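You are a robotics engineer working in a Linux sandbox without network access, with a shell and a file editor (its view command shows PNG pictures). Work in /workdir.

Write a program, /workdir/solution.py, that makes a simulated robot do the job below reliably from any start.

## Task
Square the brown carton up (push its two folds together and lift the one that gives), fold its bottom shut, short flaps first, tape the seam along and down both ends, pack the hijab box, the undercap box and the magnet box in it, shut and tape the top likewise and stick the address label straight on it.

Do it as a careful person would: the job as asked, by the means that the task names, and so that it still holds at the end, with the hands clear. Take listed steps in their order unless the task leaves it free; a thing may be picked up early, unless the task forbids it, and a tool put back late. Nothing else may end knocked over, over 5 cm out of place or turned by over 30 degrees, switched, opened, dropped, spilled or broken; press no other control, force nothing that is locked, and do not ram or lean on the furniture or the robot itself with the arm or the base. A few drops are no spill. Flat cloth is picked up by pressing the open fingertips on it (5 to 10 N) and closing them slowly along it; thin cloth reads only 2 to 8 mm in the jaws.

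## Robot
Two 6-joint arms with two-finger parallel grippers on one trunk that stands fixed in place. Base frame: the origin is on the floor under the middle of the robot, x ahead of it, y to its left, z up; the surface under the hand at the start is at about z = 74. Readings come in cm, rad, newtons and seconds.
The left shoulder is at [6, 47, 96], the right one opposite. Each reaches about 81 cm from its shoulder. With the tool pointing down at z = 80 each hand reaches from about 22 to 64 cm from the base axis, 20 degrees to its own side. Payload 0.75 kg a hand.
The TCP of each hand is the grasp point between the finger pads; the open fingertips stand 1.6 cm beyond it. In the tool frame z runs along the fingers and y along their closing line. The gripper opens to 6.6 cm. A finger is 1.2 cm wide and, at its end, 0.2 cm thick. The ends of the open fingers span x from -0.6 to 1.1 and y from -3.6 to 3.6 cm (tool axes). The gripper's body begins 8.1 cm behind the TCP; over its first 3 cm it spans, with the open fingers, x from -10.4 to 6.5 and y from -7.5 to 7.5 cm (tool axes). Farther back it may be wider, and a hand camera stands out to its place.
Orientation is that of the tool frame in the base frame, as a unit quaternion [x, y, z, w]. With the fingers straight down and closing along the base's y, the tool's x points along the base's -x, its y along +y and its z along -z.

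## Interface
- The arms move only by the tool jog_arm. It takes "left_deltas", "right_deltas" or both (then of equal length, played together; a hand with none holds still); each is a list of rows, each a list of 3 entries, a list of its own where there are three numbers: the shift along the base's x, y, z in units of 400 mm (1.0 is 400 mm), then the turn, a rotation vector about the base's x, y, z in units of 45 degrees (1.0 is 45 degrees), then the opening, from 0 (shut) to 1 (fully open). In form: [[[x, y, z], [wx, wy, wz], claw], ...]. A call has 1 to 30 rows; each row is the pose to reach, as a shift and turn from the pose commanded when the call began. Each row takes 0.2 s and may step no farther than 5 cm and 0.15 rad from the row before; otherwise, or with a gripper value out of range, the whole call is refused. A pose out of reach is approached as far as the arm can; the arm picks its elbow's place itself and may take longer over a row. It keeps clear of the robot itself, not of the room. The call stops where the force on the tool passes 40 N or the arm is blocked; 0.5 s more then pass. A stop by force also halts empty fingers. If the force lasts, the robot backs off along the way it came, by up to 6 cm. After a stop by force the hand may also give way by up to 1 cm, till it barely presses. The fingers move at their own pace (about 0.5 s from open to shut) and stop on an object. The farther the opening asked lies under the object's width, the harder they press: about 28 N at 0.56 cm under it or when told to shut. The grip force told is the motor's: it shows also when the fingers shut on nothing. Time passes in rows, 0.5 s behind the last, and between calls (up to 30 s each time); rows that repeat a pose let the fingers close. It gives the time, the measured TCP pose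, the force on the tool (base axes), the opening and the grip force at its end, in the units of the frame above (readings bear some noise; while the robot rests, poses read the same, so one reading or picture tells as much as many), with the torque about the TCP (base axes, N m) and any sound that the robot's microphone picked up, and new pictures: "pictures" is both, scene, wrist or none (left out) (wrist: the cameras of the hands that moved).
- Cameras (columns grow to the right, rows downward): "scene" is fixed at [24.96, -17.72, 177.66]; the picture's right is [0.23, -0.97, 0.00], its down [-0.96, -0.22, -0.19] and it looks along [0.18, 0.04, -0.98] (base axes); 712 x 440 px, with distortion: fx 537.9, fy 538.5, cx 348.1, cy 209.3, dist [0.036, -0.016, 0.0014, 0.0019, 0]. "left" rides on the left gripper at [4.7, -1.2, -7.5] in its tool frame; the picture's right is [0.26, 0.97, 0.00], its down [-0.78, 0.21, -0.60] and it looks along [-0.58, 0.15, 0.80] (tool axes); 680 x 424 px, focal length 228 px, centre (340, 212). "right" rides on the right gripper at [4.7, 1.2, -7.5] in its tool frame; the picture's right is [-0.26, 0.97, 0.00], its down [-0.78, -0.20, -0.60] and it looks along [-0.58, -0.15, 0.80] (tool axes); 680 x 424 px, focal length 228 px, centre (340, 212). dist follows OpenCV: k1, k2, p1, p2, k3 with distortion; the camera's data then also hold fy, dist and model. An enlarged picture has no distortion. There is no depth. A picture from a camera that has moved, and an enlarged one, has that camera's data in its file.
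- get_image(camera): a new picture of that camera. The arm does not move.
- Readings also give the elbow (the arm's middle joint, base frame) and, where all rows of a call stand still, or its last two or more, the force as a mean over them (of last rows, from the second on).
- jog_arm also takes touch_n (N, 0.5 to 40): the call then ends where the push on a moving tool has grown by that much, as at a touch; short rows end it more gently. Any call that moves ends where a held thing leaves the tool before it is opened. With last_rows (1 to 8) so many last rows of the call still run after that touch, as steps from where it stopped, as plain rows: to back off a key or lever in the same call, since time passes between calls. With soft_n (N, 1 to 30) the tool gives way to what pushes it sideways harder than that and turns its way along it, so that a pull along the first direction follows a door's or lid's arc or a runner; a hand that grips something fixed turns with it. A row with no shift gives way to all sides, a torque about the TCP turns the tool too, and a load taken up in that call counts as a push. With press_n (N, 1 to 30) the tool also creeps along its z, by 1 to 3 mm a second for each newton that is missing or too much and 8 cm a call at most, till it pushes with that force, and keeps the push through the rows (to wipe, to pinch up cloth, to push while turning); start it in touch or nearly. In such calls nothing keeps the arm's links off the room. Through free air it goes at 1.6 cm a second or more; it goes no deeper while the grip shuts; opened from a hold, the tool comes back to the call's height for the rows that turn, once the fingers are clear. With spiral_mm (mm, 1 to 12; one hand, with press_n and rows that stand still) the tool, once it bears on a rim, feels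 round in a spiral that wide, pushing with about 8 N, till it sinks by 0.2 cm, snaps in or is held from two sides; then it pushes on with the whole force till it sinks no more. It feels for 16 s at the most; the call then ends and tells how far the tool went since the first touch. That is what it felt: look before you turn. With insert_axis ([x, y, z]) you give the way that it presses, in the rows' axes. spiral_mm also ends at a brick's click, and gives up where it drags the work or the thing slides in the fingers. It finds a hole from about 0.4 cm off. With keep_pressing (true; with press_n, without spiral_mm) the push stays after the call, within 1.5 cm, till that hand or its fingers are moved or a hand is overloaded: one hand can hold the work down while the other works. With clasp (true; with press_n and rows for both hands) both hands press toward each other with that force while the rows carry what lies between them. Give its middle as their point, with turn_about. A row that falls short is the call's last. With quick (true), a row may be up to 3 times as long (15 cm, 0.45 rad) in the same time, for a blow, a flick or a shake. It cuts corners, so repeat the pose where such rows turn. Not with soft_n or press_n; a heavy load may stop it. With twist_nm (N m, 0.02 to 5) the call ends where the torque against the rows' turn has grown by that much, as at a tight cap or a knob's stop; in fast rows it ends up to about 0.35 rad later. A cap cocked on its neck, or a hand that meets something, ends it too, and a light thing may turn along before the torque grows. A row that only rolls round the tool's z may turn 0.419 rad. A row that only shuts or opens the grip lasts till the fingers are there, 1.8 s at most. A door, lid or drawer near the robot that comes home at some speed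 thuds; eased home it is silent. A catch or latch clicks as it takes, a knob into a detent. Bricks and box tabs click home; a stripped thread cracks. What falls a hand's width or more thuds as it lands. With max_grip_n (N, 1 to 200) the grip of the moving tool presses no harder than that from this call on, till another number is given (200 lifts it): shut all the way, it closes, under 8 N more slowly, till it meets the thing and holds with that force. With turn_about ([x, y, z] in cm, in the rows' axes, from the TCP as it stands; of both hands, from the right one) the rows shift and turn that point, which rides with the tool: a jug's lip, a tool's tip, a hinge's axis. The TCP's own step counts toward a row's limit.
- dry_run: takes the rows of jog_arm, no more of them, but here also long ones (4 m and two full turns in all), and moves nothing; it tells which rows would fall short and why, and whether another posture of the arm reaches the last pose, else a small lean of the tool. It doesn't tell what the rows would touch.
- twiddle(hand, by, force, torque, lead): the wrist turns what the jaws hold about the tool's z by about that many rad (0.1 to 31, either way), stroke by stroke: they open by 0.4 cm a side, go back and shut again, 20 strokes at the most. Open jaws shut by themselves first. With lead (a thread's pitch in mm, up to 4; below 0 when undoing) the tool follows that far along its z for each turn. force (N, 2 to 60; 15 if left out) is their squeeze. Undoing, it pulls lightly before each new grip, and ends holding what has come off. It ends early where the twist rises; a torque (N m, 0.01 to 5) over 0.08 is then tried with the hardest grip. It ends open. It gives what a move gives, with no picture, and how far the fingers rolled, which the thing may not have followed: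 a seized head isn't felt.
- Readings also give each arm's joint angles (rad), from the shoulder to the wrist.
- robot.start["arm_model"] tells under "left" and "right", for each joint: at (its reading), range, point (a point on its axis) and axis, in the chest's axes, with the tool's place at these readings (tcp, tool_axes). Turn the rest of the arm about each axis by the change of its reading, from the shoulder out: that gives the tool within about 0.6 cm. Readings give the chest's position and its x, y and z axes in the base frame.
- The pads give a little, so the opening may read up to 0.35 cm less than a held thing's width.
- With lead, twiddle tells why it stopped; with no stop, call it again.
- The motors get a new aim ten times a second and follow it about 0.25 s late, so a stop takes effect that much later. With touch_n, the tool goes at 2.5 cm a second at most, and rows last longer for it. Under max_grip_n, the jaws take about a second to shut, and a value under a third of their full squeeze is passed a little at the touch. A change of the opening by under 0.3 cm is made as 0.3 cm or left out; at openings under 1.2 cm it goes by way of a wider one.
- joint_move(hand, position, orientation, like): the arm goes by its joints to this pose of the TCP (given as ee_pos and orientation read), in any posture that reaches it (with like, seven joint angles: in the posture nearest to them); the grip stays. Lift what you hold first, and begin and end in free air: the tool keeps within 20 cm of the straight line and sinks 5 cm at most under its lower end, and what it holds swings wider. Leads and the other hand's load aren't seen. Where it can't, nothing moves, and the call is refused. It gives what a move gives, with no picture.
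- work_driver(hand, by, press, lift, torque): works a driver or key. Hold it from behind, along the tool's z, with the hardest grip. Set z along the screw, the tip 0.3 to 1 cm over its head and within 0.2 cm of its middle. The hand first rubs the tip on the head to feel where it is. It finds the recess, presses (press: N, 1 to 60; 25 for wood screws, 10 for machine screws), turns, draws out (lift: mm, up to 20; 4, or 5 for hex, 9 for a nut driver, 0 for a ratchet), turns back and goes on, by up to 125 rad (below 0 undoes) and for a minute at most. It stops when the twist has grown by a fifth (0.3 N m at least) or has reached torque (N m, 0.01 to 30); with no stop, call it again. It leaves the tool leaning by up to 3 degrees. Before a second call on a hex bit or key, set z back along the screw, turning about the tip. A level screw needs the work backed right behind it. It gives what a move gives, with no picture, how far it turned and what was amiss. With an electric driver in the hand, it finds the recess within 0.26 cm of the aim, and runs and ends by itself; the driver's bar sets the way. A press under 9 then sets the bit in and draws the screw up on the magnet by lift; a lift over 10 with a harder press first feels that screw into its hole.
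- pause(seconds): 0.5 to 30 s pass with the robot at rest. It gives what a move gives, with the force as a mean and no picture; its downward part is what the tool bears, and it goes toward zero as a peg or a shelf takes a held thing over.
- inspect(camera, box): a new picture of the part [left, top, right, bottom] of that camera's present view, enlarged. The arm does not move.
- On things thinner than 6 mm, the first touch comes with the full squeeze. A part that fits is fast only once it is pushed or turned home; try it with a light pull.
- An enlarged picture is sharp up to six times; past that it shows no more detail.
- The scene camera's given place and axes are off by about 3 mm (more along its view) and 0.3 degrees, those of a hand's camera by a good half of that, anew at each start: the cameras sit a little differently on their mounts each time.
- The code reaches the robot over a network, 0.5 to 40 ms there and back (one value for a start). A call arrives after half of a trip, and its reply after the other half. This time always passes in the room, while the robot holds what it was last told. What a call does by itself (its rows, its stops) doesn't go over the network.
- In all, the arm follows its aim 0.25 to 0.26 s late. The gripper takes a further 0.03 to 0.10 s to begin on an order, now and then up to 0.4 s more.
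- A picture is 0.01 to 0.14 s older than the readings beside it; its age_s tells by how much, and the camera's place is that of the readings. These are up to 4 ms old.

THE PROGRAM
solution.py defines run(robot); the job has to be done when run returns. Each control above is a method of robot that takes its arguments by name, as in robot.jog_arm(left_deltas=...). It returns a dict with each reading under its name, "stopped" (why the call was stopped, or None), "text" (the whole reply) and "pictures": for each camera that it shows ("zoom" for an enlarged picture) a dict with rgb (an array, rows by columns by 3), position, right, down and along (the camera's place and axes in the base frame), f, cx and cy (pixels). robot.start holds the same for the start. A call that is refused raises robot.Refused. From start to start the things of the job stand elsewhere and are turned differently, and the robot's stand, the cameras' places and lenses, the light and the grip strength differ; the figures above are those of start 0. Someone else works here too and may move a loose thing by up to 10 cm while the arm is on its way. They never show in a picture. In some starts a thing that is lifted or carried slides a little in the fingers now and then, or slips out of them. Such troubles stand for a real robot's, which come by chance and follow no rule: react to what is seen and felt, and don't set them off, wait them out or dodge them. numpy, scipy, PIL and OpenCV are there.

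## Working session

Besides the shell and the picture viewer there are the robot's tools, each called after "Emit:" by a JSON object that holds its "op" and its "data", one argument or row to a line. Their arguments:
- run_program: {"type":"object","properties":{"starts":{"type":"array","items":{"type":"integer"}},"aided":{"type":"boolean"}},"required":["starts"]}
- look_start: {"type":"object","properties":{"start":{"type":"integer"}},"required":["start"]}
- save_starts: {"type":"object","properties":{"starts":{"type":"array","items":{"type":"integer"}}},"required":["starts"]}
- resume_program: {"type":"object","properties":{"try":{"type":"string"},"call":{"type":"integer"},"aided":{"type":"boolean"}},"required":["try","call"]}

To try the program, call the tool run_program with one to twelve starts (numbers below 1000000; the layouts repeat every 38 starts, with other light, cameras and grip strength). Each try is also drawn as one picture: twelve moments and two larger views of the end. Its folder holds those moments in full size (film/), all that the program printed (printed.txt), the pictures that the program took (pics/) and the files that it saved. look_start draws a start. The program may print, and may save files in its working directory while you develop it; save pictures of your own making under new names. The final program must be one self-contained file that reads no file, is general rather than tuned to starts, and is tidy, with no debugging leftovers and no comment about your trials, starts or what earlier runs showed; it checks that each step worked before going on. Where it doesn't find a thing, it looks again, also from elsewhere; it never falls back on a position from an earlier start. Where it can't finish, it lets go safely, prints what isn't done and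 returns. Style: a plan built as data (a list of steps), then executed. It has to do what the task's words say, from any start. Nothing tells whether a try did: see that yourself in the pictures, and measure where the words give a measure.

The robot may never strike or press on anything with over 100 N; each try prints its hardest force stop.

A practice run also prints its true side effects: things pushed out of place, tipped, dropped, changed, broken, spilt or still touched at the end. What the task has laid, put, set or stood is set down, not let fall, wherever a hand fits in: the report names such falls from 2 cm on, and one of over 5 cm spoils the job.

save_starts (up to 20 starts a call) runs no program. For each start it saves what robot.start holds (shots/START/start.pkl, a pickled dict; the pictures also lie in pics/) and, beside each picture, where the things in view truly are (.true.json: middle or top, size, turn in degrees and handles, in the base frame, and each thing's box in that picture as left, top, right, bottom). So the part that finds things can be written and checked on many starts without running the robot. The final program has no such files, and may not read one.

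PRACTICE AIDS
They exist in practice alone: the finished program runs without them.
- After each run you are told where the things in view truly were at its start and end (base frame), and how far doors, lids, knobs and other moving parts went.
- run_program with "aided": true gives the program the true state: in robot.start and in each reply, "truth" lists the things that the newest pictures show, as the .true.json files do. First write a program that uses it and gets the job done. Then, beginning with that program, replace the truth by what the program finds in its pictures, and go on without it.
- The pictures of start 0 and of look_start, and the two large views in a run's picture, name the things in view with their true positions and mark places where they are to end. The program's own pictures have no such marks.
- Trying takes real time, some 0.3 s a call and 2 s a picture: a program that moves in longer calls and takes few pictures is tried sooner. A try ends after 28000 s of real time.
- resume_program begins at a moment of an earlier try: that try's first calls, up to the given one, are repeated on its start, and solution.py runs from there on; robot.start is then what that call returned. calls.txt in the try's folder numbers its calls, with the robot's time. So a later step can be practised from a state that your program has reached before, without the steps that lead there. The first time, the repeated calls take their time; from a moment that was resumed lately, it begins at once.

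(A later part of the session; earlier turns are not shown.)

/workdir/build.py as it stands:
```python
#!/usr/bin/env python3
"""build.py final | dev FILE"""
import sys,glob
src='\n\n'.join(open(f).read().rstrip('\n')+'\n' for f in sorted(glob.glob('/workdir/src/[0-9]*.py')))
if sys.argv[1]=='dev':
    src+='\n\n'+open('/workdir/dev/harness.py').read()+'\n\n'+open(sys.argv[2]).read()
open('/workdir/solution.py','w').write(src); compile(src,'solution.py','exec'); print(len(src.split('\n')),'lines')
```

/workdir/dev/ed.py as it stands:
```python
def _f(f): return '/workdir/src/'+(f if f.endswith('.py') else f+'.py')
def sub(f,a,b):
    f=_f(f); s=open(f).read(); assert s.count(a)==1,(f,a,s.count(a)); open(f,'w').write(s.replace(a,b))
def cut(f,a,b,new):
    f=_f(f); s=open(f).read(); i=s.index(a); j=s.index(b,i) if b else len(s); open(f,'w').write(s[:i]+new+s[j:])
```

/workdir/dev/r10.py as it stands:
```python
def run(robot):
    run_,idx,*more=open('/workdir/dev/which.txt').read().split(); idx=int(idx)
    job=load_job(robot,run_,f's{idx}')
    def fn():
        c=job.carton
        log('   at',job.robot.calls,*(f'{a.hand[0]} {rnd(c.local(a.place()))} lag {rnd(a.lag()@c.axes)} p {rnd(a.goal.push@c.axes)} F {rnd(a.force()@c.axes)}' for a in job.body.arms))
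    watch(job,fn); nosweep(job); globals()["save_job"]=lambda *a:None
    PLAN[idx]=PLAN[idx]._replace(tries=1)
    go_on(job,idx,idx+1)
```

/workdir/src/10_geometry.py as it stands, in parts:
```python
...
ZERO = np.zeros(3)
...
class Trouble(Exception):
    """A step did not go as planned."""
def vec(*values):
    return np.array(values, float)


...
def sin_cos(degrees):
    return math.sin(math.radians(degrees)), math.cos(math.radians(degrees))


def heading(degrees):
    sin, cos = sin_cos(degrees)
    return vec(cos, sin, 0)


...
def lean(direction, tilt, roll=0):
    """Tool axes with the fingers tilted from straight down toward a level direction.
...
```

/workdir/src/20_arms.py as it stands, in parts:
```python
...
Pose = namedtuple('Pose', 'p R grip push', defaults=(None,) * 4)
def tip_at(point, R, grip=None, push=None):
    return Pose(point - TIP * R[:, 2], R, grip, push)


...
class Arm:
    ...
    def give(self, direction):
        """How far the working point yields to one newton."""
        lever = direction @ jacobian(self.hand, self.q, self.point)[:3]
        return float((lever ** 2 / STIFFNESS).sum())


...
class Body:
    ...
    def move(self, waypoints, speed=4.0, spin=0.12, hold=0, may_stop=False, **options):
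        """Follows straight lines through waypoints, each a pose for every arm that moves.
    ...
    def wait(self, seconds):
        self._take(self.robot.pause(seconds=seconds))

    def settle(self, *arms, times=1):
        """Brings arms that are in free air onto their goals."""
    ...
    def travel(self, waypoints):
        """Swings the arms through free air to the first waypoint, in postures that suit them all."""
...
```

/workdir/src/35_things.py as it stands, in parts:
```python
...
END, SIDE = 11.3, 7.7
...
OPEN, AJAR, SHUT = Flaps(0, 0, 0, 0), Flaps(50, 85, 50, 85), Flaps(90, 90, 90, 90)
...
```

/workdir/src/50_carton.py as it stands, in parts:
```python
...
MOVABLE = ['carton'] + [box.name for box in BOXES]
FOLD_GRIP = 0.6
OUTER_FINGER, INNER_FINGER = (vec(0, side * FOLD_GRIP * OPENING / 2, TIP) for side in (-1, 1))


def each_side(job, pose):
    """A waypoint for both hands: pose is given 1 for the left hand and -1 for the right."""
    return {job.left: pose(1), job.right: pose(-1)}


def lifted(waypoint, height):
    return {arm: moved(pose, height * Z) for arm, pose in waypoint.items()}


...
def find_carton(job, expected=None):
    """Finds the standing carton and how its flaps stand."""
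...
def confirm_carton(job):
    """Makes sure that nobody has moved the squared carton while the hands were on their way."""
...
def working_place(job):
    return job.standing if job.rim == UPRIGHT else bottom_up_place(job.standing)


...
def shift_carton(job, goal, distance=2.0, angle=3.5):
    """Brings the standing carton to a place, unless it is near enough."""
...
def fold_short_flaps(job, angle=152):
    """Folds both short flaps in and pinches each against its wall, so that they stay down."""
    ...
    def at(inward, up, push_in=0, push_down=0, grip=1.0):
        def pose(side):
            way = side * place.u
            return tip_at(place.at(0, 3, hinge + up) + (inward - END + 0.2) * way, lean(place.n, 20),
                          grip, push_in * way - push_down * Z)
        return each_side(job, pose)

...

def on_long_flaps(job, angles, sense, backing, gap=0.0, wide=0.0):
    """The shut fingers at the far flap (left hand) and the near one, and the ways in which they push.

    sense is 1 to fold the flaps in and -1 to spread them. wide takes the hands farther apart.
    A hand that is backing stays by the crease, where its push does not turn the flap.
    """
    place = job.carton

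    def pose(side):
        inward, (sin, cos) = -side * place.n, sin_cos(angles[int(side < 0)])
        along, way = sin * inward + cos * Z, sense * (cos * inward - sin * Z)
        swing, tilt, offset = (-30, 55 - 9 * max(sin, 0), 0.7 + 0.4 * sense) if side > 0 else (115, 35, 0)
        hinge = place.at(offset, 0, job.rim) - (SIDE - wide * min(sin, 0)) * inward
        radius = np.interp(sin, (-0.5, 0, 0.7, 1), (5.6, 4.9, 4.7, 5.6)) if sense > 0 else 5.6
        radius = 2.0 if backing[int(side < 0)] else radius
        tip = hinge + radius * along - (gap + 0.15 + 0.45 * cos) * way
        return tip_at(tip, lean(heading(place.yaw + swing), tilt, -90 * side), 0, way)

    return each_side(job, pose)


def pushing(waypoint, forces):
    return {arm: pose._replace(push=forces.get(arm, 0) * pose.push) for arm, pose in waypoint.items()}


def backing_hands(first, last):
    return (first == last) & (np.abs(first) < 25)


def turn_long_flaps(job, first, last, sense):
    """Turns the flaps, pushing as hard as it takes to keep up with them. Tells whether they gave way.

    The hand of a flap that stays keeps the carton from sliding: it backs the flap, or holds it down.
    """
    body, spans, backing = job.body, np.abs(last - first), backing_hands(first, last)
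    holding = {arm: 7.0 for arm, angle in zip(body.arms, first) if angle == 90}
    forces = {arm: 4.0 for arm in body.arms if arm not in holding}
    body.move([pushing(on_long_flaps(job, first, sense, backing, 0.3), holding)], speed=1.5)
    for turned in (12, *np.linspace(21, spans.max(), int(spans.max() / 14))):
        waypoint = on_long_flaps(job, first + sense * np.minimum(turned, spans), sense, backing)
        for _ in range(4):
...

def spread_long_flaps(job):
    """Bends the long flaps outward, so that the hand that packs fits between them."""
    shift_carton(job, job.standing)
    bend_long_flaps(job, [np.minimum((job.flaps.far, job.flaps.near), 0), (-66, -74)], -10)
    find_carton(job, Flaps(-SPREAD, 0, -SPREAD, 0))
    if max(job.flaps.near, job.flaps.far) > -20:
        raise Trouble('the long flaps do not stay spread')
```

```bash
cd /workdir; ls runs/165_start25 runs/163_start25 | head -50; cat lg; cat runs/165_start25/log.txt 2>/dev/null | cut -c1-230 | head -70
```

```text
runs/163_start25:
calls.txt
film
film.png
log.txt
pics
printed.txt
solution.py
state_s0.pkl
state_s1.pkl
state_s2.pkl
state_s3.pkl
state_s4.pkl
state_s5.pkl
views

runs/165_start25:
calls.txt
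film
film.png
log.txt
pics
printed.txt
solution.py
views
#!/bin/bash
# lg [run-prefix] [width] : log of the newest (or named) run
d=$(ls -d /workdir/runs/${1:-}* | tail -1); echo $d; cat $d/log.txt | grep -v "^== saved" | grep -Ev '^ +!! call [0-9]+ +heard: (rip)$' | sed -E "s/; the commanded pose is now the measured one//g; s/ \(the readings are from after the stop\)//g; s/the force on the tool passed its limit at 40 N/F40/g; s/'//g; s/\.0\b//g; s/, / /g; s/fit_standing_carton/stand/; s/fit_lying_carton/lying/; s/fit_flat_carton/flat/; s/ \w+: 0\b//g; s/ [0-9.]+s$//; s/ 0?[0-9]+:[0-9]+:[0-9]+$//" | cut -c1-${2:-170}
>> 5 fold the long bottom flaps call 210 t=433 13:19:52
   fit_standing_carton ([35.8, -7.8, -52.6], (-6, 85, 0, 85, 0)) TRUE [35.3, -8.1, -53.0] {'fbf': -1, 'rbf': 93, 'rw': 90, 'rtf': 0} (86.6, 90) 2.8s
   confirm [0.0, 0.4, 0.0] -1 0.53 0.54
   at 214 l [1.2, 11.7, 19.6] lag [-0.1, 0.1, 0.0] p [0.0, 0.0, 0.0] F [1.4, -0.2, -0.9] r [-0.1, -12.4, 22.3] lag [0.1, 0.1, -0.0] p [0.0, 0.0, 0.0] F [1.1, -3.8, 3.0]
   at 215 l [1.0, 11.7, 19.3] lag [0.1, 0.1, 0.3] p [0.0, 0.0, 0.0] F [1.4, -0.3, -1.3] r [-0.1, -12.2, 22.4] lag [0.1, -0.1, -0.1] p [0.0, 0.0, 0.0] F [0.8, -3.2, 3.2]
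   at 216 l [1.2, 8.9, 19.4] lag [-0.1, -0.3, 0.3] p [0.0, 0.0, 0.0] F [2.1, -0.1, -2.1] r [0.1, -9.3, 22.3] lag [-0.1, 0.2, 0.2] p [0.0, 0.0, 0.0] F [-0.4, 0.6, -1.4]
   at 217 l [1.2, 7.9, 19.5] lag [-0.1, 0.4, 0.1] p [-0.0, -4.0, 0.0] F [-0.0, 3.2, 0.6] r [0.2, -7.8, 22.4] lag [-0.2, 0.0, 0.2] p [0.0, 4.0, -0.4] F [-0.5, -2.3, -2.3]
   at 218 l [1.1, 8.3, 19.5] lag [-0.0, 0.0, 0.1] p [-0.0, -3.6, 0.0] F [-2.7, 3.6, 2.4] r [0.1, -7.2, 22.3] lag [-0.1, 0.2, 0.2] p [0.0, 4.1, -1.1] F [-2.2, 1.6, -7.2]
   at 219 l [1.2, 9.2, 19.6] lag [-0.1, -0.9, 0.1] p [-0.0, -3.6, 0.0] F [-5.8, 5.0, 4.4] r [-0.2, -6.0, 21.7] lag [0.2, 0.2, 0.3] p [0.0, 4.5, -2.6] F [-3.2, 2.6, -6.2]
   at 220 l [1.2, 9.2, 19.6] lag [-0.1, -0.9, 0.1] p [-0.0, -4.5, 0.0] F [-5.0, 5.9, 4.2] r [-0.2, -6.0, 21.7] lag [0.2, 0.2, 0.3] p [0.0, 4.9, -2.8] F [-2.8, 0.8, -4.2]
   at 221 l [1.1, 9.2, 19.6] lag [-0.0, -0.9, 0.0] p [-0.0, -5.5, 0.0] F [-6.3, 6.9, 5.3] r [-0.2, -5.9, 21.7] lag [0.2, 0.2, 0.3] p [0.0, 4.9, -2.8] F [-2.8, 0.8, -4.1]
   at 222 l [1.2, 9.1, 19.8] lag [-0.1, -0.8, -0.2] p [-0.0, -6.4, 0.0] F [-6.9, 7.9, 6.9] r [-0.2, -5.9, 21.7] lag [0.2, 0.1, 0.3] p [0.0, 4.7, -2.7] F [-2.7, 1.0, -4.1]
   at 223 l [1.2, 8.8, 19.8] lag [-0.1, -0.5, -0.2] p [-0.0, -7.3, 0.0] F [-8.5, 8.6, 8.3] r [-0.2, -5.0, 20.9] lag [0.2, 0.3, 0.4] p [0.0, 3.6, -3.6] F [-4.6, 7.3, -11.9]
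   at 224 l [1.2, 8.8, 19.9] lag [-0.1, -0.5, -0.2] p [-0.0, -7.9, 0.0] F [-8.6, 9.0, 7.6] r [-0.2, -5.0, 20.8] lag [0.2, 0.3, 0.5] p [0.0, 2.6, -2.6] F [-3.9, 6.4, -11.0]
   at 225 l [1.2, 8.6, 20.0] lag [-0.1, -0.3, -0.4] p [-0.0, -8.4, 0.0] F [-8.5, 9.3, 8.0] r [-0.2, -4.0, 20.0] lag [0.2, 0.6, 0.6] p [0.0, 0.8, -1.4] F [-2.5, 3.6, -8.3]
   at 226 l [1.1, 5.7, 20.0] lag [0.0, 2.6, -0.4] p [-0.0, -8.7, 0.0] F [-2.8, 5.5, 3.5] r [-0.4, -2.8, 19.1] lag [0.4, 0.3, 0.2] p [0.0, 0.0, 0.0] F [-2.9, 4.8, -10.2]
   at 227 l [0.9, 3.6, 20.0] lag [0.2, 4.7, -0.3] p [-0.0, -6.2, 0.0] F [2.6, -0.8, -1.8] r [0.4, -1.9, 18.2] lag [-0.4, -0.2, -0.4] p [0.0, 0.0, 0.0] F [1.1, -1.5, 2.9]
   at 228 l [1.0, 8.7, 22.0] lag [0.1, -0.1, 0.5] p [0.0, 0.0, 0.0] F [1.6, -0.2, -0.8] r [0.4, -2.4, 17.7] lag [-0.4, 0.3, 0.4] p [0.0, 0.0, -7.0] F [0.9, -1.4, 4.9]
   at 229 l [0.9, 4.4, 22.2] lag [0.2, 2.8, 0.3] p [-0.0, -3.9, -0.8] F [2.7, -0.5, -2.1] r [0.5, -2.5, 16.9] lag [-0.5, 0.4, 0.9] p [0.0, 0.0, -7.0] F [1.1, -1.2, 5.6]
   at 230 l [1.0, 5.4, 22.2] lag [0.1, 1.2, 0.2] p [-0.0, -1.4, -0.5] F [-0.8, -0.3, 0.0] r [0.5, -2.6, 16.9] lag [-0.5, 0.5, 0.9] p [0.0, 0.0, -7.0] F [1.0, -0.9, 5.3]
   at 231 l [1.1, 5.6, 21.9] lag [0.0, -0.1, -0.1] p [0.0, -0.2, -0.1] F [1.0, -0.1, -1.1] r [0.5, -2.6, 16.9] lag [-0.5, 0.5, 0.9] p [0.0, 0.0, -7.0] F [0.9, -0.7, 5.2]
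   at 232 l [1.0, 4.3, 21.2] lag [0.1, 0.1, -0.0] p [-0.0, -0.3, -0.3] F [-0.3, -0.1, 0.1] r [0.5, -2.6, 16.9] lag [-0.5, 0.5, 0.9] p [0.0, 0.0, -7.0] F [0.9, -0.5, 5.0]
   at 233 l [1.0, 3.1, 20.4] lag [0.1, 0.1, -0.0] p [-0.0, -0.2, -0.3] F [0.0, -0.3, -0.4] r [0.5, -2.6, 16.9] lag [-0.5, 0.5, 0.9] p [0.0, 0.0, -7.0] F [0.8, -0.3, 4.8]
   at 234 l [1.1, 2.6, 19.4] lag [0.0, -0.2, -0.2] p [-0.0, -0.1, -0.4] F [2.1, -0.3, -1.4] r [0.5, -2.6, 16.9] lag [-0.5, 0.5, 0.9] p [0.0, 0.0, -7.0] F [0.8, -0.2, 4.7]
   at 235 l [1.0, 2.7, 18.0] lag [0.1, -0.6, -0.2] p [0.0, -0.0, -1.0] F [2.1, 0.1, -1.2] r [0.5, -2.6, 16.8] lag [-0.5, 0.5, 1.0] p [0.0, 0.0, -7.0] F [0.7, 0.0, 3.6]
   at 237 l [1.2, 7.7, 28.2] lag [-0.1, -0.1, 0.5] p [0.0, 0.0, 0.0] F [1.2, -0.3, -1.0] r [0.6, -2.7, 16.7] lag [-0.6, 0.6, 1.1] p [0.0, 0.0, -7.0] F [0.8, -0.0, 4.4]
   at 238 l [1.3, 7.7, 28.4] lag [-0.2, -0.2, 0.3] p [0.0, 0.0, 0.0] F [0.4, -0.2, -0.7] r [0.2, -7.5, 28.4] lag [-0.2, 0.0, 0.3] p [0.0, 0.0, 0.0] F [0.2, -0.2, 0.3]
   fit_standing_carton ([30.0, -11.8, -61.4], (42, 84, 0, 84, 0)) TRUE [29.7, -11.6, -60.0] {'rbf': 92, 'fbf': 39, 'rw': 87, 'bbf': 1, 'rtf': 0, 'lbf': 91, 'bw': 93} (86.6, 90) 2.6s
XX call 240 Trouble('the long flaps do not fold down') fold_long_flaps:1924
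END ['fold the long bottom flaps'] 482.3 13:20:19
```

```bash
cd /workdir; for r in 160 161 162; do ./lg $r 200 | head -24; grep -n "backing\[" runs/${r}_*/solution.py; done
```

```text
/workdir/runs/160_start5
>> 5 fold the long bottom flaps call 252 t=514
   stand ([37.6 -6.3 -55.3] (0 90 0 85 0)) TRUE [37.2 -6.1 -53] {fbf: 1 rbf: 99 rw: 87 ftf: 1 lw: 87} (86.6 90)
   confirm [0.2 0.2 0] 1 0.6 0.6
   at 257 L [1.5 11.8 22.4] push [0 0 0] R [-0.1 -11.9 22.4] push [0 0 0] [37.2 -6.1 -53] {bbf: 0 fbf: 1 bw: 93 rbf: 99 lbf: 98 rw: 87 btf: 1 lw: 87 ftf: 1}
   at 259 L [1.5 11.8 22.3] push [0 0 0] R [-0.1 -11.9 22.3] push [0 0 0] [37.2 -6.1 -53] {bbf: 0 fbf: 1 bw: 93 rbf: 99 lbf: 98 rw: 87 btf: 1 lw: 87 ftf: 1}
   at 261 L [1.5 11.8 22.2] push [0 0 0] R [-0 -12 22] push [0 0 0] [37.2 -6.1 -53] {bbf: 0 fbf: 1 bw: 93 rbf: 99 lbf: 98 rw: 87 btf: 1 ftf: 1 lw: 87}
   at 263 L [1.8 8.5 21.9] push [0 0 0] R [-0 -8.5 22.5] push [0 0 0] [37.2 -6.1 -53] {bbf: 0 fbf: 1 bw: 93 rbf: 99 lbf: 98 rw: 87 lw: 87 btf: 1 ftf: 1}
   at 265 L [1.9 7.3 22.2] push [-0 -4.4 -0.9] R [-0 -7.2 22.4] push [0 4.4 -0.9] [37.5 -6.8 -59] {bbf: 9 fbf: 12 bw: 93 rbf: 92 lbf: 95 rw: 87 lw: 87 btf: 1 ftf: 1}
   at 267 L [1.8 7.6 21.9] push [-0 -4 -1.9] R [-0.3 -6.4 22.2] push [0 3.5 -1.6] [37.7 -6.5 -60] {bbf: 12 fbf: 17 bw: 93 rbf: 91 lbf: 94 rw: 87 lw: 87 btf: 2}
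   at 269 L [1.9 7.3 22.2] push [-0 -5.1 -2.4] R [-0.3 -6.3 22.2] push [0 4.5 -2.1] [37.7 -6.5 -60] {fbf: 17 bbf: 14 bw: 93 rbf: 91 lbf: 94 rw: 87 lw: 87 btf: 2}
   at 271 L [2 6.3 22.3] push [0 -6 -2.8] R [-0.3 -6.3 22.2] push [-0 5.4 -2.5] [37.7 -6.5 -60] {fbf: 18 bbf: 26 bw: 93 rbf: 91 lbf: 94 rw: 87 lw: 87 btf: 2}
   at 273 L [1.7 3.9 21.8] push [-0 -5.3 -4.2] R [-0.3 -5.2 21.5] push [0 5.1 -4] [38.7 -5.9 -60] {fbf: 18 bbf: 55 rbf: 90 lbf: 94 bw: 93 rw: 87 lw: 87 ftf: -1 btf: 10}
   at 275 L [1.5 2.1 21.3] push [-0 -3.5 -4.4] R [0.4 -4.1 20.7] push [0 3.6 -4.5] [40.7 -5.2 -55] {fbf: 8 bbf: 47 lbf: 94 rbf: 89 bw: 93 lw: 87 rw: 87 ftf: -1 btf: 2}
   at 277 L [1.6 2.4 20.4] push [-0 -1.8 -3.6] R [0.3 -3.1 19.7] push [0 1.4 -2.9] [41.8 -4.6 -49] {fbf: 8 bbf: 55 lbf: 94 rbf: 89 bw: 93 lw: 87 rw: 87 ftf: -1 btf: 3}
   at 279 L [1.6 2.3 19.1] push [-0 -0.8 -3.6] R [0.1 -2.4 18.9] push [-0 0.2 -0.7] [42.6 -4.2 -45] {fbf: 8 bbf: 67 lbf: 94 rbf: 89 bw: 93 lw: 87 rw: 87 ftf: -1 btf: 4}
   at 281 L [1.5 2.1 17.8] push [-0 -0 -3.7] R [-0.1 -2.1 18] push [0 0 0] [43.1 -3.9 -43] {fbf: 7 lbf: 93 bbf: 82 rbf: 90 lw: 87 bw: 93 rw: 87 ftf: -1 btf: 5}
   at 284 L [1.5 2 17.5] push [0 0 0] R [-0.1 -2 17.9] push [0 0 0] [43.1 -3.8 -43] {fbf: 7 lbf: 93 bbf: 86 rbf: 90 lw: 87 bw: 93 rw: 87 ftf: -1 btf: 5}
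   at 286 L [1.7 2.5 18.9] push [0 0 0] R [0.1 -2 17.9] push [0 0 0] [43.2 -4 -43] {fbf: 7 bbf: 71 lbf: 93 rbf: 90 lw: 87 bw: 93 rw: 87 ftf: -1 btf: 4}
   at 288 L [1.7 2.9 19.8] push [0 0 0] R [0.1 -2 17.8] push [0 0 0] [43.2 -4 -43] {fbf: 7 bbf: 61 lbf: 93 rbf: 90 bw: 93 lw: 87 rw: 87 ftf: -1 btf: 3}
   at 290 L [1.8 3.7 20.7] push [0 0 0] R [0.1 -2 17.8] push [0 0 0] [43.2 -3.9 -43] {fbf: 7 bbf: 51 lbf: 93 rbf: 90 bw: 93 lw: 87 rw: 87 ftf: -1 btf: 2}
   at 292 L [1.9 4.4 21] push [0 0 0] R [0 -2 17.8] push [0 0 0] [43.6 -3.7 -44] {fbf: 7 bbf: 50 lbf: 93 rbf: 90 bw: 93 lw: 87 rw: 87 ftf: -1 btf: 2}
   at 294 L [1.9 5.5 21.5] push [0 0 0] R [0 -2 17.8] push [0 0 0] [43.6 -3.7 -44] {fbf: 7 bbf: 50 lbf: 93 rbf: 90 bw: 93 lw: 87 rw: 87 ftf: -1 btf: 2}
   at 296 L [1.9 6.6 21.9] push [0 0 0] R [0 -2 17.8] push [0 0 0] [43.7 -3.6 -44] {fbf: 7 bbf: 50 lbf: 93 rbf: 90 bw: 93 lw: 87 rw: 87 ftf: -1 btf: 2}
1844:        radius = -1.5 if backing[int(side < 0)] else radius
/workdir/runs/161_start5
>> 5 fold the long bottom flaps call 252 t=514
   stand ([37.6 -6.3 -55.3] (0 90 0 85 0)) TRUE [37.2 -6.1 -53] {fbf: 1 rbf: 99 rw: 87 ftf: 1 lw: 87} (86.6 90)
   confirm [0.1 0.2 0] 1 0.59 0.59
   at 257 L [1 11.8 22.7] push [0 0 0] R [-0.1 -11.9 22.6] push [0 0 0] [37.2 -6.1 -53] {bbf: 0 fbf: 1 bw: 93 rbf: 99 lbf: 98 rw: 87 lw: 87 btf: 1 ftf: 1}
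   at 259 L [1.1 11.8 19.8] push [0 0 0] R [-0.1 -11.9 22.5] push [0 0 0] [37.2 -6.1 -53] {bbf: 0 fbf: 1 bw: 93 rbf: 99 lbf: 98 btf: 1 rw: 87 lw: 87 ftf: 1}
   at 261 L [1.1 11.8 19.6] push [0 0 0] R [-0.1 -11.9 22.4] push [0 0 0] [37.2 -6.1 -53] {bbf: 0 fbf: 1 bw: 93 rbf: 99 lbf: 98 btf: 1 rw: 87 lw: 87 ftf: 1}
   at 263 L [1.2 8.6 19] push [0 0 0] R [0.2 -8.5 22.6] push [0 0 0] [36.6 -6.4 -51] {fbf: 1 bw: 93 rbf: 96 lbf: 96 rw: 87 btf: 1 lw: 87 ftf: 1}
   at 265 L [1.3 8.3 19.1] push [-0 -3.1 0] R [0.4 -7 22.5] push [0 4.4 -0.9] [37.2 -6.2 -49] {fbf: 11 bbf: 6 bw: 92 rbf: 91 lbf: 94 rw: 88 btf: 1 lw: 88 ftf: 1}
   at 267 L [1.2 9 19] push [-0 -1.7 0] R [0.2 -6.2 22.2] push [0 2.4 -1.1] [37.8 -5.7 -49] {fbf: 13 bbf: 7 bw: 93 rbf: 88 lbf: 93 rw: 87 btf: 4 lw: 87}
   at 269 L [1.2 9.8 19.1] push [-0 -1.5 0] R [0 -5.5 21.5] push [0 2.1 -1.7] [38.4 -5.1 -49] {fbf: 13 bbf: 8 bw: 93 rbf: 88 lbf: 93 rw: 87 btf: 4 lw: 87}
   at 271 L [1.1 10.7 19.1] push [-0 -1.6 0] R [-0.2 -4.5 20.8] push [0 2.3 -2.9] [39.1 -4.5 -49] {fbf: 15 bbf: 9 bw: 93 rbf: 88 lbf: 93 rw: 87 btf: 5 lw: 87 ftf: -1}
   at 273 L [1 11.7 19.2] push [-0 -1.2 0] R [-0.3 -3.9 19.6] push [0 1.8 -3.6] [39.9 -3.7 -49] {fbf: 12 bbf: 11 bw: 92 rbf: 88 lbf: 93 rw: 88 lw: 88 btf: 5 ftf: -2}
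   at 275 L [0.9 12.6 19.3] push [-0 -0.4 0] R [-0.4 -3.2 18.6] push [-0 0.6 -2.4] [40.7 -3.2 -50] {fbf: 8 bbf: 13 bw: 92 rbf: 88 lbf: 93 rw: 88 lw: 88 ftf: -4 btf: 4}
   at 277 L [0.8 13.3 19.4] push [-0 -0 0] R [-0.5 -2.3 18.5] push [-0 0 -1.2] [41.3 -2.6 -50] {fbf: 7 bbf: 14 bw: 92 rbf: 88 lbf: 93 rw: 88 lw: 88 ftf: -10 btf: 10}
   at 279 L [1 12.8 22] push [0 0 0] R [-0.5 -2.6 18.6] push [0 0 -7] [41.2 -2.8 -50] {fbf: 4 bbf: 10 bw: 93 lbf: 93 rbf: 88 lw: 88 ftf: -8 rw: 88 btf: 4}
   at 281 L [1.5 4.9 22.8] push [-0 -4.4 -0.9] R [-0.5 -2.5 18.5] push [0 0 -7] [41.3 -2.7 -50] {fbf: 3 bbf: 36 rbf: 88 lbf: 93 bw: 92 rw: 88 lw: 88 ftf: -10 btf: 4}
   at 283 L [1.3 4.4 22.4] push [-0 -2.2 -1] R [-0.5 -2.4 18.5] push [0 0 -7] [41.2 -2.5 -49] {fbf: 2 bbf: 35 rbf: 88 lbf: 93 bw: 93 rw: 87 lw: 87 ftf: -10 btf: 3}
   at 285 L [1.3 4.6 22.2] push [-0 -0.7 -0.5] R [-0.5 -2.4 18.5] push [0 0 -7] [41.3 -2.5 -49] {fbf: 2 bbf: 36 rbf: 88 lbf: 93 bw: 93 rw: 87 lw: 87 ftf: -11 btf: 4}
   at 287 L [1.3 4.1 21.6] push [-0 -0.4 -0.5] R [-0.5 -2.3 18.5] push [0 0 -7] [41.3 -2.5 -49] {fbf: 2 bbf: 42 rbf: 88 lbf: 93 bw: 93 rw: 87 lw: 87 ftf: -11 btf: 4}
   at 289 L [1.3 3.5 20.5] push [-0 -0.6 -1.2] R [-0.5 -2.3 18.5] push [0 0 -7] [41.3 -2.5 -49] {fbf: 2 bbf: 53 rbf: 89 lbf: 93 bw: 93 rw: 87 lw: 87 ftf: -11 btf: 4}
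   at 291 L [1.3 2.9 19.3] push [0 -0.5 -2] R [-0.5 -2.3 18.5] push [0 0 -7] [41.3 -2.5 -49] {fbf: 2 bbf: 66 rbf: 89 lbf: 93 bw: 93 rw: 87 lw: 87 ftf: -11 btf: 4}
   at 293 L [1.3 2.4 17.8] push [0 -0 -2.6] R [-0.5 -2.3 18.5] push [0 0 -7] [41.3 -2.4 -49] {fbf: 2 bbf: 82 rbf: 90 lbf: 93 bw: 93 rw: 87 lw: 87 ftf: -11 btf: 4}
   at 296 L [1.2 2.5 17.3] push [0 0 0] R [-0.5 -2.2 18.5] push [0 0 -7] [41.4 -2.4 -49] {fbf: 2 bbf: 86 rbf: 90 lbf: 93 bw: 93 rw: 87 lw: 87 ftf: -12 btf: 4}
1844:        radius = 2.0 if backing[int(side < 0)] else radius
/workdir/runs/162_start5
>> 5 fold the long bottom flaps call 252 t=514
   stand ([37.6 -6.3 -55.3] (0 90 0 85 0)) TRUE [37.2 -6.1 -53] {fbf: 1 rbf: 99 rw: 87 ftf: 1 lw: 87} (86.6 90)
   confirm [0.2 0.3 0] 1 0.59 0.6
   at 257 L [1 11.8 22.7] push [0 0 0] R [-0 -11.9 22.5] push [0 0 0] [37.2 -6.1 -53] {bbf: 0 fbf: 1 bw: 93 rbf: 99 lbf: 98 rw: 87 lw: 87 btf: 1 ftf: 1}
   at 259 L [1.1 11.8 19.7] push [0 0 0] R [-0 -11.9 22.5] push [0 0 0] [37.2 -6.1 -53] {bbf: 0 fbf: 1 bw: 93 rbf: 99 lbf: 98 btf: 1 rw: 87 lw: 87 ftf: 1}
   at 261 L [1.2 11.8 19.5] push [0 0 0] R [-0.1 -11.9 22.5] push [0 0 0] [37.2 -6.1 -53] {bbf: 0 fbf: 1 bw: 93 rbf: 99 lbf: 98 btf: 1 rw: 87 lw: 87 ftf: 1}
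   at 263 L [1.2 8.6 19.1] push [0 0 0] R [0.1 -8.6 22.5] push [0 0 0] [36.5 -6.4 -50] {fbf: 1 bw: 93 rbf: 96 lbf: 96 rw: 87 btf: 1 lw: 87 ftf: 1}
   at 265 L [1.2 8 19.2] push [-0 -4 0] R [0.3 -7.2 22.3] push [0 3.9 -0.8] [37 -6.3 -49] {fbf: 12 bbf: 5 bw: 93 rbf: 96 lbf: 96 rw: 87 btf: 1 lw: 87 ftf: 1}
   at 267 L [1.2 8.3 19.3] push [-0 -3.7 0] R [0.2 -6.7 22.2] push [0 2.9 -1.1] [37.2 -6.1 -49] {fbf: 14 bbf: 6 bw: 93 rbf: 93 lbf: 96 rw: 87 btf: 2 lw: 87}
   at 269 L [1.2 8.5 19.4] push [-0 -3.7 0] R [0 -5.7 21.7] push [0 3.4 -2.4] [37.3 -5.8 -49] {fbf: 27 bbf: 6 bw: 93 rbf: 88 lbf: 94 rw: 87 btf: 3 lw: 87}
   at 271 L [1.2 8.5 19.4] push [-0 -3.9 0] R [-0.1 -4.6 20.9] push [0 3.4 -3.9] [37.3 -5.9 -49] {fbf: 45 bbf: 6 bw: 92 rbf: 87 lbf: 94 rw: 88 lw: 88 btf: 3}
   at 273 L [1.2 8.5 19.4] push [-0 -4.1 0] R [-0.1 -3.7 19.9] push [-0 2.1 -3.9] [37.3 -5.9 -49] {fbf: 63 bbf: 6 bw: 92 rbf: 87 lbf: 93 rw: 88 lw: 88 btf: 3}
   at 275 L [1.2 8.3 19.5] push [-0 -4.3 0] R [-0.2 -2.6 19.2] push [-0 0.6 -2.5] [37.2 -6 -49] {fbf: 77 bbf: 6 bw: 92 rbf: 88 lbf: 93 rw: 88 lw: 88 btf: 2 ftf: 1}
   at 277 L [1.2 8.1 19.5] push [-0 -4.3 0] R [-0.1 -2.2 17.9] push [-0 0 -2.5] [37 -6.1 -49] {fbf: 90 bbf: 6 bw: 92 rbf: 91 lbf: 93 rw: 88 lw: 88 ftf: 3 btf: 1}
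   at 279 L [1.5 8.6 21.9] push [0 0 0] R [-0.1 -2.4 17.9] push [0 0 -7] [36.9 -6.2 -49] {fbf: 90 bbf: 2 rbf: 91 lbf: 93 bw: 92 rw: 88 lw: 88 ftf: 4}
   at 281 L [1.4 7.5 22.1] push [-0 -3.9 -0.8] R [-0.1 -2.4 17.9] push [0 0 -7] [36.9 -6.2 -49] {fbf: 90 bbf: 8 rbf: 91 lbf: 93 bw: 92 rw: 88 lw: 88 ftf: 4}
   at 283 L [1.2 7.4 21.9] push [0 -3.9 -1.5] R [-0.1 -2.4 17.9] push [0 0 -7] [36.9 -6.2 -49] {fbf: 90 bbf: 11 rbf: 91 lbf: 93 bw: 92 rw: 88 lw: 88 ftf: 4}
   at 285 L [1.3 7.2 22.1] push [-0 -4.7 -1.8] R [-0.1 -2.4 17.9] push [0 0 -7] [36.9 -6.2 -49] {fbf: 90 bbf: 12 rbf: 91 lbf: 93 bw: 92 rw: 88 lw: 88 ftf: 4}
   at 287 L [1.3 7.1 22.2] push [0 -5.3 -2] R [-0.1 -2.4 17.9] push [0 0 -7] [36.9 -6.2 -49] {fbf: 90 bbf: 13 rbf: 91 lbf: 93 bw: 92 rw: 88 lw: 88 ftf: 4}
   at 289 L [1.4 6.9 22.5] push [-0 -5.9 -2.3] R [-0.1 -2.4 17.9] push [0 0 -7] [36.9 -6.2 -49] {fbf: 90 bbf: 15 rbf: 91 lbf: 93 bw: 92 rw: 88 lw: 88 ftf: 4}
   at 291 L [1.2 6 22] push [-0 -5.6 -3.9] R [-0.1 -2.4 17.9] push [0 0 -7] [36.9 -6.2 -49] {fbf: 90 bbf: 28 rbf: 91 lbf: 93 bw: 92 rw: 88 lw: 88 ftf: 4}
   at 293 L [1.2 4.9 21.8] push [-0 -6.2 -4.3] R [-0.1 -2.4 17.9] push [0 0 -7] [36.9 -6.2 -49] {fbf: 90 bbf: 39 rbf: 91 lbf: 93 bw: 92 rw: 88 lw: 88 ftf: 4}
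   at 295 L [1.2 4.1 20.9] push [-0 -4.5 -5.2] R [-0.1 -2.4 17.9] push [0 0 -7] [36.9 -6.2 -49] {fbf: 90 bbf: 52 rbf: 91 lbf: 93 bw: 92 rw: 88 lw: 88 ftf: 4}
1844:        radius = 2.0 if backing[int(side < 0)] else radius
```

```bash
cd /workdir; cp -r src src_bak12; cd dev; python - <<'E'
from ed import *
cut('50_carton','def on_long_flaps(job','def spread_long_flaps',
'''def on_long_flaps(job, angles, sense, backing, gap=0.0, wide=0.0):
    """The shut fingers at the far flap (left hand) and the near one, and the ways in which they push.

    sense is 1 to fold the flaps in and -1 to spread them. wide takes the hands farther apart.
    A hand that is backing stays by the crease, where its push does not turn the flap.
    """
    place = job.carton

    def pose(side):
        angle = angles[int(side < 0)]
        radius = np.interp(angle, (-30, 0, 45, 90), (5.6, 4.9, 4.7, 5.6)) if sense > 0 else 5.6
        if backing[int(side < 0)]:
            angle, radius = (angle, 2.0) if angle < 20 else (0, -1.5)
        inward, (sin, cos) = -side * place.n, sin_cos(angle)
        along, way = sin * inward + cos * Z, sense * (cos * inward - sin * Z)
        swing, tilt, offset = (-30, 55 - 9 * max(sin, 0), 0.7 + 0.4 * sense) if side > 0 else (115, 35, 0)
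        hinge = place.at(offset, 0, job.rim) - (SIDE - wide * min(sin, 0)) * inward
        tip = hinge + radius * along - (gap + 0.15 + 0.45 * cos) * way
        return tip_at(tip, lean(heading(place.yaw + swing), tilt, -90 * side), 0, way)

    return each_side(job, pose)


def pushing(waypoint, forces):
    return {arm: pose._replace(push=forces.get(arm, 0) * pose.push) for arm, pose in waypoint.items()}


def turn_long_flaps(job, first, last, sense):
    """Turns the flaps, pushing as hard as it takes to keep up with them. Tells whether they gave way."""
    body, spans = job.body, np.abs(last - first)
    forces = {arm: 4.0 for arm, span in zip(body.arms, spans) if span}
    for turned in (12, *np.linspace(21, spans.max(), int(spans.max() / 14))):
        angles = first + sense * np.minimum(turned, spans)
        waypoint = on_long_flaps(job, angles, sense, spans == 0)
        backing = dict.fromkeys(body.arms, np.interp(angles[spans.argmax()], (45, 90), (4.3, 0)))
        for _ in range(4):
            free = body.move([pushing(waypoint, {**backing, **forces})], speed=1.5, may_stop=True)
            lags = {arm: (waypoint[arm].p - arm.pose.p) @ waypoint[arm].push for arm in forces}
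            for arm, lag in lags.items():
                more = np.clip(0.8 * lag / arm.give(waypoint[arm].push), -2.5, 2.5)
                forces[arm] = float(np.clip(forces[arm] + more, 0, 11))
            if max(lags.values()) < 0.5 or not free:
                break
        if sum(lags.values()) > 3 or not free:
            return False
    return True


def bend_long_flaps(job, first, last, rest):
    """Takes the far flap and the near one from their first angles to their last ones.

    The hand at a flap that stays keeps the carton from sliding. The others leave at the angle rest.
    Tells whether the flaps gave way.
    """
    body, backing, sense = job.body, first == last, np.sign(sum(last - first))
    rest = np.where(backing, first, rest)

    def beside(angles, gap=0.0, wide=0.0):
        return pushing(on_long_flaps(job, angles, sense, backing, gap, wide), {})

    entry = [lifted(beside(first, 3.5, 3), 6), beside(first, 3.5, 3), beside(first, 3.5)]
    body.travel(entry + [beside(first), beside(last)])
    confirm_carton(job)
    body.move(entry[1:])
    body.settle(job.left, job.right)
    body.move([beside(first, 0.3)], speed=1.5)
    if not turn_long_flaps(job, first, last, sense):
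        body.move([{arm: Pose(arm.pose.p + Z, push=ZERO) for arm in body.arms}, entry[0]], speed=1.5)
        return False
    body.wait(10)
    leaving = [beside(angles, gap) for angles, gap in zip(np.linspace(last, rest, 7), np.linspace(0, 1, 7))]
    for arms in ([job.left], [job.right]) if sense > 0 else [body.arms]:
        body.move([{arm: waypoint[arm] for arm in arms} for waypoint in leaving + [lifted(beside(rest, 1.5), 6)]],
                  speed=1.5)
    return True


def fold_long_flaps(job):
    """Folds the long flaps in: together if they are spread, else one after the other.

    A fresh crease gives all at once, which would leave a push on the other flap with no backing.
    """
    shift_carton(job, working_place(job), 3, 5)
    spread = max(job.flaps.far, job.flaps.near) < -20
    for folding in [(True, True)] if spread else [(True, False), (False, True)]:
        first = vec(job.flaps.far, job.flaps.near)
        if first[list(folding)].min() >= FOLDED_ANGLE:
            continue
        gave = bend_long_flaps(job, first, np.where(folding, 90, first), 20)
        far, near = np.where(folding, AJAR.far, first)
        find_carton(job, job.flaps._replace(far=far, near=near) if gave else None)
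        if not gave and max(job.flaps.near, job.flaps.far) < 15:
            fold_short_flaps(job)
        if not gave or vec(job.flaps.far, job.flaps.near)[list(folding)].min() < FOLDED_ANGLE:
            raise Trouble('the long flaps do not fold down')


''')
sub('50_carton',"bend_long_flaps(job, [np.minimum((job.flaps.far, job.flaps.near), 0), (-66, -74)], -10)","bend_long_flaps(job, np.minimum((job.flaps.far, job.flaps.near), 0), vec(-66, -74), -10)")
sub('50_carton',"FOLD_GRIP = 0.6\n","FOLD_GRIP = 0.6\nFOLDED_ANGLE = 44\n")
E
cd ..; grep -n "def fit_standing_carton" -A42 src/35_things.py; python build.py dev dev/r10.py; echo 163_start25 5 > dev/which.txt
```

```text
125:def fit_standing_carton(view, rim, guess, expected, reach):
126-    """The place of the standing carton and the angles of its flaps, or None."""
127-    edges = Edges(view)
128-
129-    def merit(flaps, place):
130-        surprise = sum(min(abs(a - b) / 10, 4) for a, b in zip(flaps[:4], expected))
131-        return edges.evidence(standing_carton(rim, flaps), place) - surprise
132-
133-    def fit(flaps, place, reach):
134-        place, _ = edges.fit(standing_carton(rim, flaps), place, reach, 2.5 * reach)
135-        return merit(flaps, place), place, flaps
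136-
137-    loose = rim == BOTTOM_UP and expected.left < 45
138-    _, place, flaps = max(fit(expected._replace(shear=shear), guess, reach)
139-                          for shear in ((-24, -16, -8, 0, 8, 16, 24) if loose else (0,)))
140-    for name in () if expected == SHUT else ('near', 'far', 'right', 'left'):
141-        options = [flaps] + [flaps._replace(**{name: angle}) for angle in range(-90, 91, 6)]
142-        flaps = max(options, key=lambda option: merit(option, place))
143-    evidence, place, flaps = fit(flaps, place, 1)
144-    return (place, flaps) if evidence > 26 else None
145-
146-
147-def fit_gun(view, guess, reach, swing):
148-    place, score = Edges(view, RED).fit(lying_gun(), guess, reach, swing)
149-    return place if score > 0.38 else None
150-
151-
152-def spot_gun(view):
153-    """The gun wherever it lies on the robot's right, and whichever way it is turned."""
154-    edges = Edges(view, RED)
155-    fits = [edges.fit(lying_gun(), patch, 11, 180)
156-            for patch in blobs(view, RED, 2 * GUN_MIDDLE, 40, ((22, 72), (-78, 5)))]
157-    place, score = max(fits, key=lambda fit: fit[1], default=(None, 0))
158-    return place._replace(yaw=wrap(place.yaw)) if score > 0.5 else None
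159-
160-
161-def spot_label(view):
162-    """The label on its dark feeder. u points from the label's free end into the feeder."""
163-    fits = []
164-    for guess in blobs(view, WHITE, FEEDER_HEIGHT, np.prod(LABEL_SIZE), ((42, 80), (-5, 45))):
165-        place, score = Edges(view, WHITE).fit(label_face(FEEDER_HEIGHT), guess, 3, 90)
166-        for end in place.both_ways():
167-            rim = np.vstack([grid((-2, 8), across, FEEDER_HEIGHT).reshape(-1, 3)
3107 lines
```

Emit:
{"op": "resume_program", "data": {
  "try": "163_start25",
  "call": 210,
  "aided": true
}}

```text
start 25: the program ran to its end; ended at 504 s after 39 calls; force stops 0; side effects: none; picture: runs/166_start25/film.png
truly, at the start (base frame, cm): brown carton middle [34.1, -23.6, 74.2], turned -82.0 degrees; hijab box middle [48.7, 1.9, 75.9], turned -79.0 degrees; brown carton inside top [29.7, -24.3, 81.8], turned -82.0 degrees; undercap box middle [35.6, 2.7, 75.7], turned 0.0 degrees; magnet box middle [33.9, -6.0, 75.3], turned 8.0 degrees; address label middle [58.3, 12.4, 81.5], turned -89.0 degrees; brown carton back wall middle [36.3, -38.5, 75.1], turned to 178.0 degrees (shut 90.0, open 0.0); brown carton back top flap middle [45.0, -37.2, 75.1], turned to 0.0 degrees (shut 90.0, open 0.0); brown carton back bottom flap middle [27.5, -39.7, 75.1], turned to 0.0 degrees (shut 90.0, open 0.0); brown carton left wall middle [33.7, -20.2, 74.8], turned to 2.0 degrees (shut 90.0, open 0.0); brown carton left bottom flap middle [25.2, -21.4, 74.8], turned to 0.0 degrees (shut 90.0, open 0.0); brown carton left top flap middle [42.1, -19.0, 74.8], turned to 0.0 degrees (shut 90.0, open 0.0); brown carton front top flap middle [42.9, -22.4, 74.2], turned to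 0.0 degrees (shut 90.0, open 0.0); rung bracket middle [32.5, 25.5, 76.1], turned -94.0 degrees; brown carton front bottom flap middle [25.4, -24.9, 74.2], turned to 0.0 degrees (shut 90.0, open 0.0); rung bracket middle [38.3, 25.5, 76.1], turned -90.0 degrees
truly, at the end (base frame, cm): brown carton middle [29.3, -12.3, 86.6], turned -54.0 degrees; hijab box middle [45.0, 15.4, 75.9], turned 72.0 degrees; brown carton inside top [35.5, -7.8, 91.1], turned -54.0 degrees; undercap box middle [37.5, 18.0, 75.7], turned -107.0 degrees; magnet box middle [29.1, 19.8, 75.3], turned 103.0 degrees; address label middle [58.3, 12.4, 81.5], turned -89.0 degrees; brown carton front bottom flap middle [31.8, -10.5, 94.0], turned to 53.2 degrees (shut 90.0, open 0.0); brown carton right bottom flap middle [40.2, -13.9, 91.1], turned to 92.6 degrees (shut 90.0, open 0.0); brown carton right wall middle [42.3, -17.0, 86.6], turned to 87.7 degrees (shut 90.0, open 0.0); rung bracket middle [32.5, 25.5, 76.1], turned -94.0 degrees; rung bracket middle [38.3, 25.5, 76.1], turned -90.0 degrees; brown carton back bottom flap middle [39.6, -5.5, 94.0], turned to 52.9 degrees (shut 90.0, open 0.0); rung middle [46.5, 35.5, 75.9], turned 0.0 degrees; rung middle [46.5, 40.3, 75.9], turned 0.0 degrees; rung middle [46.5, 30.7, 75.9], turned 0.0 degrees; rung bracket middle [44.1, 25.5, 76.1], turned -86.0 degrees
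truly, parts that move: brown carton back wall turns from 90 (shut) to 0 (open) degrees: 178 at the start, 90.4 to 178 on the way, 92.3 at the end; brown carton back top flap turns from 90 (shut) to 0 (open) degrees: 0 at the start, 0 to 6.9 on the way, 0.7 at the end; brown carton back bottom flap turns from 90 (shut) to 0 (open) degrees: 0 at the start, -1.4 to 90.4 on the way, 52.9 at the end; brown carton left wall turns from 90 (shut) to 0 (open) degrees: 2 at the start, 2 to 89.6 on the way, 87.7 at the end; brown carton left bottom flap turns from 90 (shut) to 0 (open) degrees: 0 at the start, 0 to 91.6 on the way, 91.5 at the end; brown carton left top flap turns from 90 (shut) to 0 (open) degrees: 0 at the start, 0 to 0 on the way, -0 at the end; brown carton front top flap turns from 90 (shut) to 0 (open) degrees: 0 at the start, -1.5 to 1 on the way, -1.5 at the end; brown carton front bottom flap turns from 90 (shut) to 0 (open) degrees: 0 at the start, -1.3 to 90.3 on the way, 53.2 at the end
```

```bash
cd /workdir; ./lg 166 190; echo 163_start37 5 > dev/which.txt
```

```text
/workdir/runs/166_start25
>> 5 fold the long bottom flaps call 210 t=433
   stand ([35.8 -7.8 -52.6] (-6 85 0 85 0)) TRUE [35.3 -8.1 -53] {fbf: -1 rbf: 93 rw: 90} (86.6 90)
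   confirm [0 0.2 0] -1 0.54 0.53
   at 214 l [1.2 11.8 22.5] lag [-0.1 0 0] p [0 0 0] F [0.2 -0.3 -1.5] r [0 -11.9 19.2] lag [-0 -0.1 -0] p [0 0 0] F [-2.2 5.7 -8.7]
   at 215 l [1.1 11.7 22.4] lag [-0 0.1 0.2] p [0 0 0] F [0.1 -0.4 -1.8] r [-0.1 -12 19.2] lag [0.1 -0 0] p [0 0 0] F [-2.4 5.5 -7.9]
   at 216 l [1.1 8.7 22.1] lag [-0 -0.1 0.5] p [0 0 0] F [0.4 -0.2 -0.8] r [0.1 -9 19.2] lag [-0.1 0.2 0.3] p [0 0 0] F [-1.6 3.9 -4.4]
   at 217 l [1 7.4 22] lag [0.1 -0.2 0.5] p [-0 -3.9 -0.8] F [-3.1 4.2 3] r [0.2 -8.5 19.5] lag [-0.2 -0 0.1] p [0 4.3 0.4] F [0 -3.6 0.2]
   at 218 l [1 7.3 21.9] lag [0.1 -0.8 0.5] p [-0 -3.8 -1.5] F [-3.5 5.1 4.9] r [0.2 -8.5 19.5] lag [-0.2 -0 0.1] p [0 4.3 0.4] F [-0 -3.5 0.1]
   at 219 l [1 7.2 21.9] lag [0.1 -0.7 0.4] p [-0 -4.4 -1.7] F [-2.6 5.4 3.3] r [0.2 -8.5 19.5] lag [-0.2 -0 0.1] p [0 4.3 0.4] F [0 -3.6 0.3]
   at 220 l [0.9 7.1 21.4] lag [0.2 -1.7 0.5] p [-0 -4.4 -3] F [-6.2 7.1 8.3] r [0.2 -8.4 19.5] lag [-0.2 -0.1 0.1] p [0 4.3 0.4] F [-0.1 -3.4 0.1]
   at 221 l [1 7 21.4] lag [0.1 -1.6 0.4] p [-0 -5.6 -3.9] F [-7.4 8.2 9.2] r [0.2 -8.4 19.5] lag [-0.2 -0.1 0.1] p [0 4.3 0.4] F [-0.1 -3.4 0.1]
   at 222 l [0.9 6.8 21.2] lag [0.2 -1.4 0.6] p [-0 -6.8 -4.7] F [-9.5 9.3 10.4] r [0.2 -8.4 19.5] lag [-0.2 -0.1 0.1] p [0 4.3 0.4] F [-0.1 -3.4 0.1]
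   at 223 l [0.9 5.1 21.3] lag [0.2 0.3 0.5] p [-0 -7.6 -5.3] F [-7.2 7.9 8.3] r [0.2 -8.4 19.5] lag [-0.2 -0.1 0.1] p [0 4.3 0.4] F [-0.1 -3.3 -0.1]
   at 224 l [0.8 4.2 20.5] lag [0.3 0.2 0.6] p [-0 -5.7 -6.4] F [-3.9 5.8 7.4] r [0.1 -8.5 19.5] lag [-0.1 -0 0.1] p [0 3.9 0.4] F [0.4 -4.9 2.3]
   at 225 l [0.7 3.7 19.6] lag [0.4 -0.3 0.7] p [-0 -3.5 -6.8] F [-4.6 4.2 5.8] r [0.1 -8.4 19.5] lag [-0.1 -0.1 0.1] p [0 2.6 0.3] F [-0.5 -1.3 -0.1]
   at 226 l [0.7 3.3 18.6] lag [0.4 -0.7 0.6] p [-0 -1.6 -6.4] F [-3.9 2.7 5.1] r [0 -8.4 19.5] lag [-0 -0.1 0.1] p [0 1.3 0.1] F [-0.9 1 -1.4]
   at 227 l [0.9 3.1 17.7] lag [0.2 -1 0.1] p [0 -0 -5.6] F [-4.2 1.7 5.7] r [0 -8.6 19.4] lag [-0 0.1 0.2] p [0 0 0] F [0.7 -2.7 4]
   at 229 l [1 8.1 28.1] lag [0.1 -0.1 0.7] p [0 0 0] F [1.9 -0.3 -1.7] r [0 -8.5 19.4] lag [-0 0 0.2] p [0 0 0] F [2 -6.2 8.1]
   at 230 l [1.1 8.2 28.4] lag [0 -0.2 0.5] p [0 0 0] F [1.3 -0.2 -1.6] r [0.1 -10.1 25.3] lag [-0.1 0.1 0.1] p [0 0 0] F [-1.2 3.2 -6.9]
   stand ([35.2 -8.4 -52.4] (6 90 np.float64(50) 90 0)) TRUE [34.8 -8.2 -52] {fbf: 2 rbf: 93 rw: 87 bbf: 53} (86.6 90)
   confirm [0.2 0.1 0] 0 0.45 0.46
   at 235 l [1 11.8 16.2] lag [0.1 0 -0] p [0 0 0] F [0.7 -0.1 -1] r [0.1 -11.2 22.9] lag [-0.1 -0 -0] p [0 0 0] F [0 0.1 -1.7]
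   at 236 l [1.1 11.8 16.1] lag [0 -0 0.1] p [0 0 0] F [3.4 -0.1 -1.3] r [-0.1 -11.3 22.8] lag [0.1 0 0.1] p [0 0 0] F [-1.9 4.3 -7.7]
   at 237 l [1.2 8.7 15.7] lag [-0.1 -0.1 0.5] p [0 0 0] F [0.5 0 -1.4] r [0.1 -8.1 22.5] lag [-0.1 0 0.1] p [0 0 0] F [-1.9 5.5 -8.7]
   at 238 l [1.2 8.7 15.8] lag [-0.1 -0.4 0.4] p [-0 -4.3 0] F [-1.2 4.9 1.5] r [0.1 -6.7 22.4] lag [-0.1 -0 0] p [0 3.8 -1.2] F [-1.4 0.2 -5.3]
   at 239 l [1.3 8.8 15.7] lag [-0.2 -0.5 0.4] p [-0 -4.3 0] F [-2.6 5.2 2.5] r [-0.1 -6.2 22] lag [0.1 0.2 0.2] p [0 3.3 -1.7] F [-3.7 6.2 -12.7]
   at 240 l [1.2 9.1 15.8] lag [-0.1 -0.8 0.4] p [-0 -4.3 0] F [-2.9 5.6 2.8] r [-0.2 -5.4 21.3] lag [0.2 0.4 0.3] p [0 3.6 -3] F [-3.6 4.3 -11.5]
   at 241 l [1.2 9.1 15.8] lag [-0.1 -0.8 0.4] p [0 -3.6 0] F [-2.5 4.9 2.6] r [-0.2 -4.5 20.6] lag [0.2 0.4 0.4] p [0 3.2 -4.2] F [-2.5 1.6 -7.1]
   at 242 l [1.3 9.2 15.8] lag [-0.2 -0.9 0.4] p [-0 -2.4 0] F [-2 3.8 2.7] r [-0.2 -3.7 19.7] lag [0.2 0.5 0.4] p [-0 1.8 -3.7] F [-2.1 1.6 -6]
   at 243 l [1.2 9.5 15.7] lag [-0.1 -1.2 0.4] p [0 -1.2 0] F [-2.1 2.9 1.4] r [-0.3 -2.9 18.9] lag [0.3 0.3 0.2] p [-0 0.5 -2.5] F [-2 2.6 -6.4]
   at 244 l [1.2 9.7 15.8] lag [-0.1 -1.4 0.4] p [0 0 0] F [-0.7 1.8 0.1] r [-0.3 -2.3 18.1] lag [0.3 0.2 -0.3] p [0 0 -1.9] F [0.1 -3 2.5]
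   at 246 l [1.3 9.9 21.4] lag [-0.2 -0.1 0.8] p [0 0 0] F [1.6 -0 -0.7] r [-0.3 -2.2 18.1] lag [0.3 0.1 -0.3] p [0 0 -1.9] F [-0.2 -2.1 1.8]
   at 247 l [1.3 9.9 21.6] lag [-0.2 -0.1 0.6] p [0 0 0] F [1.1 0 -0.3] r [0 -8 28.8] lag [-0 -0 0] p [0 0 0] F [-0.1 -0 -0.4]
   stand ([35.9 -7.9 -54.6] (np.float64(50) 90 np.float64(50) 90 0)) TRUE [35.4 -7.9 -54] {fbf: 53 rbf: 93 rw: 88 bbf: 53} (86.6 90)
>> 6 tape the bottom call 249 t=504
```

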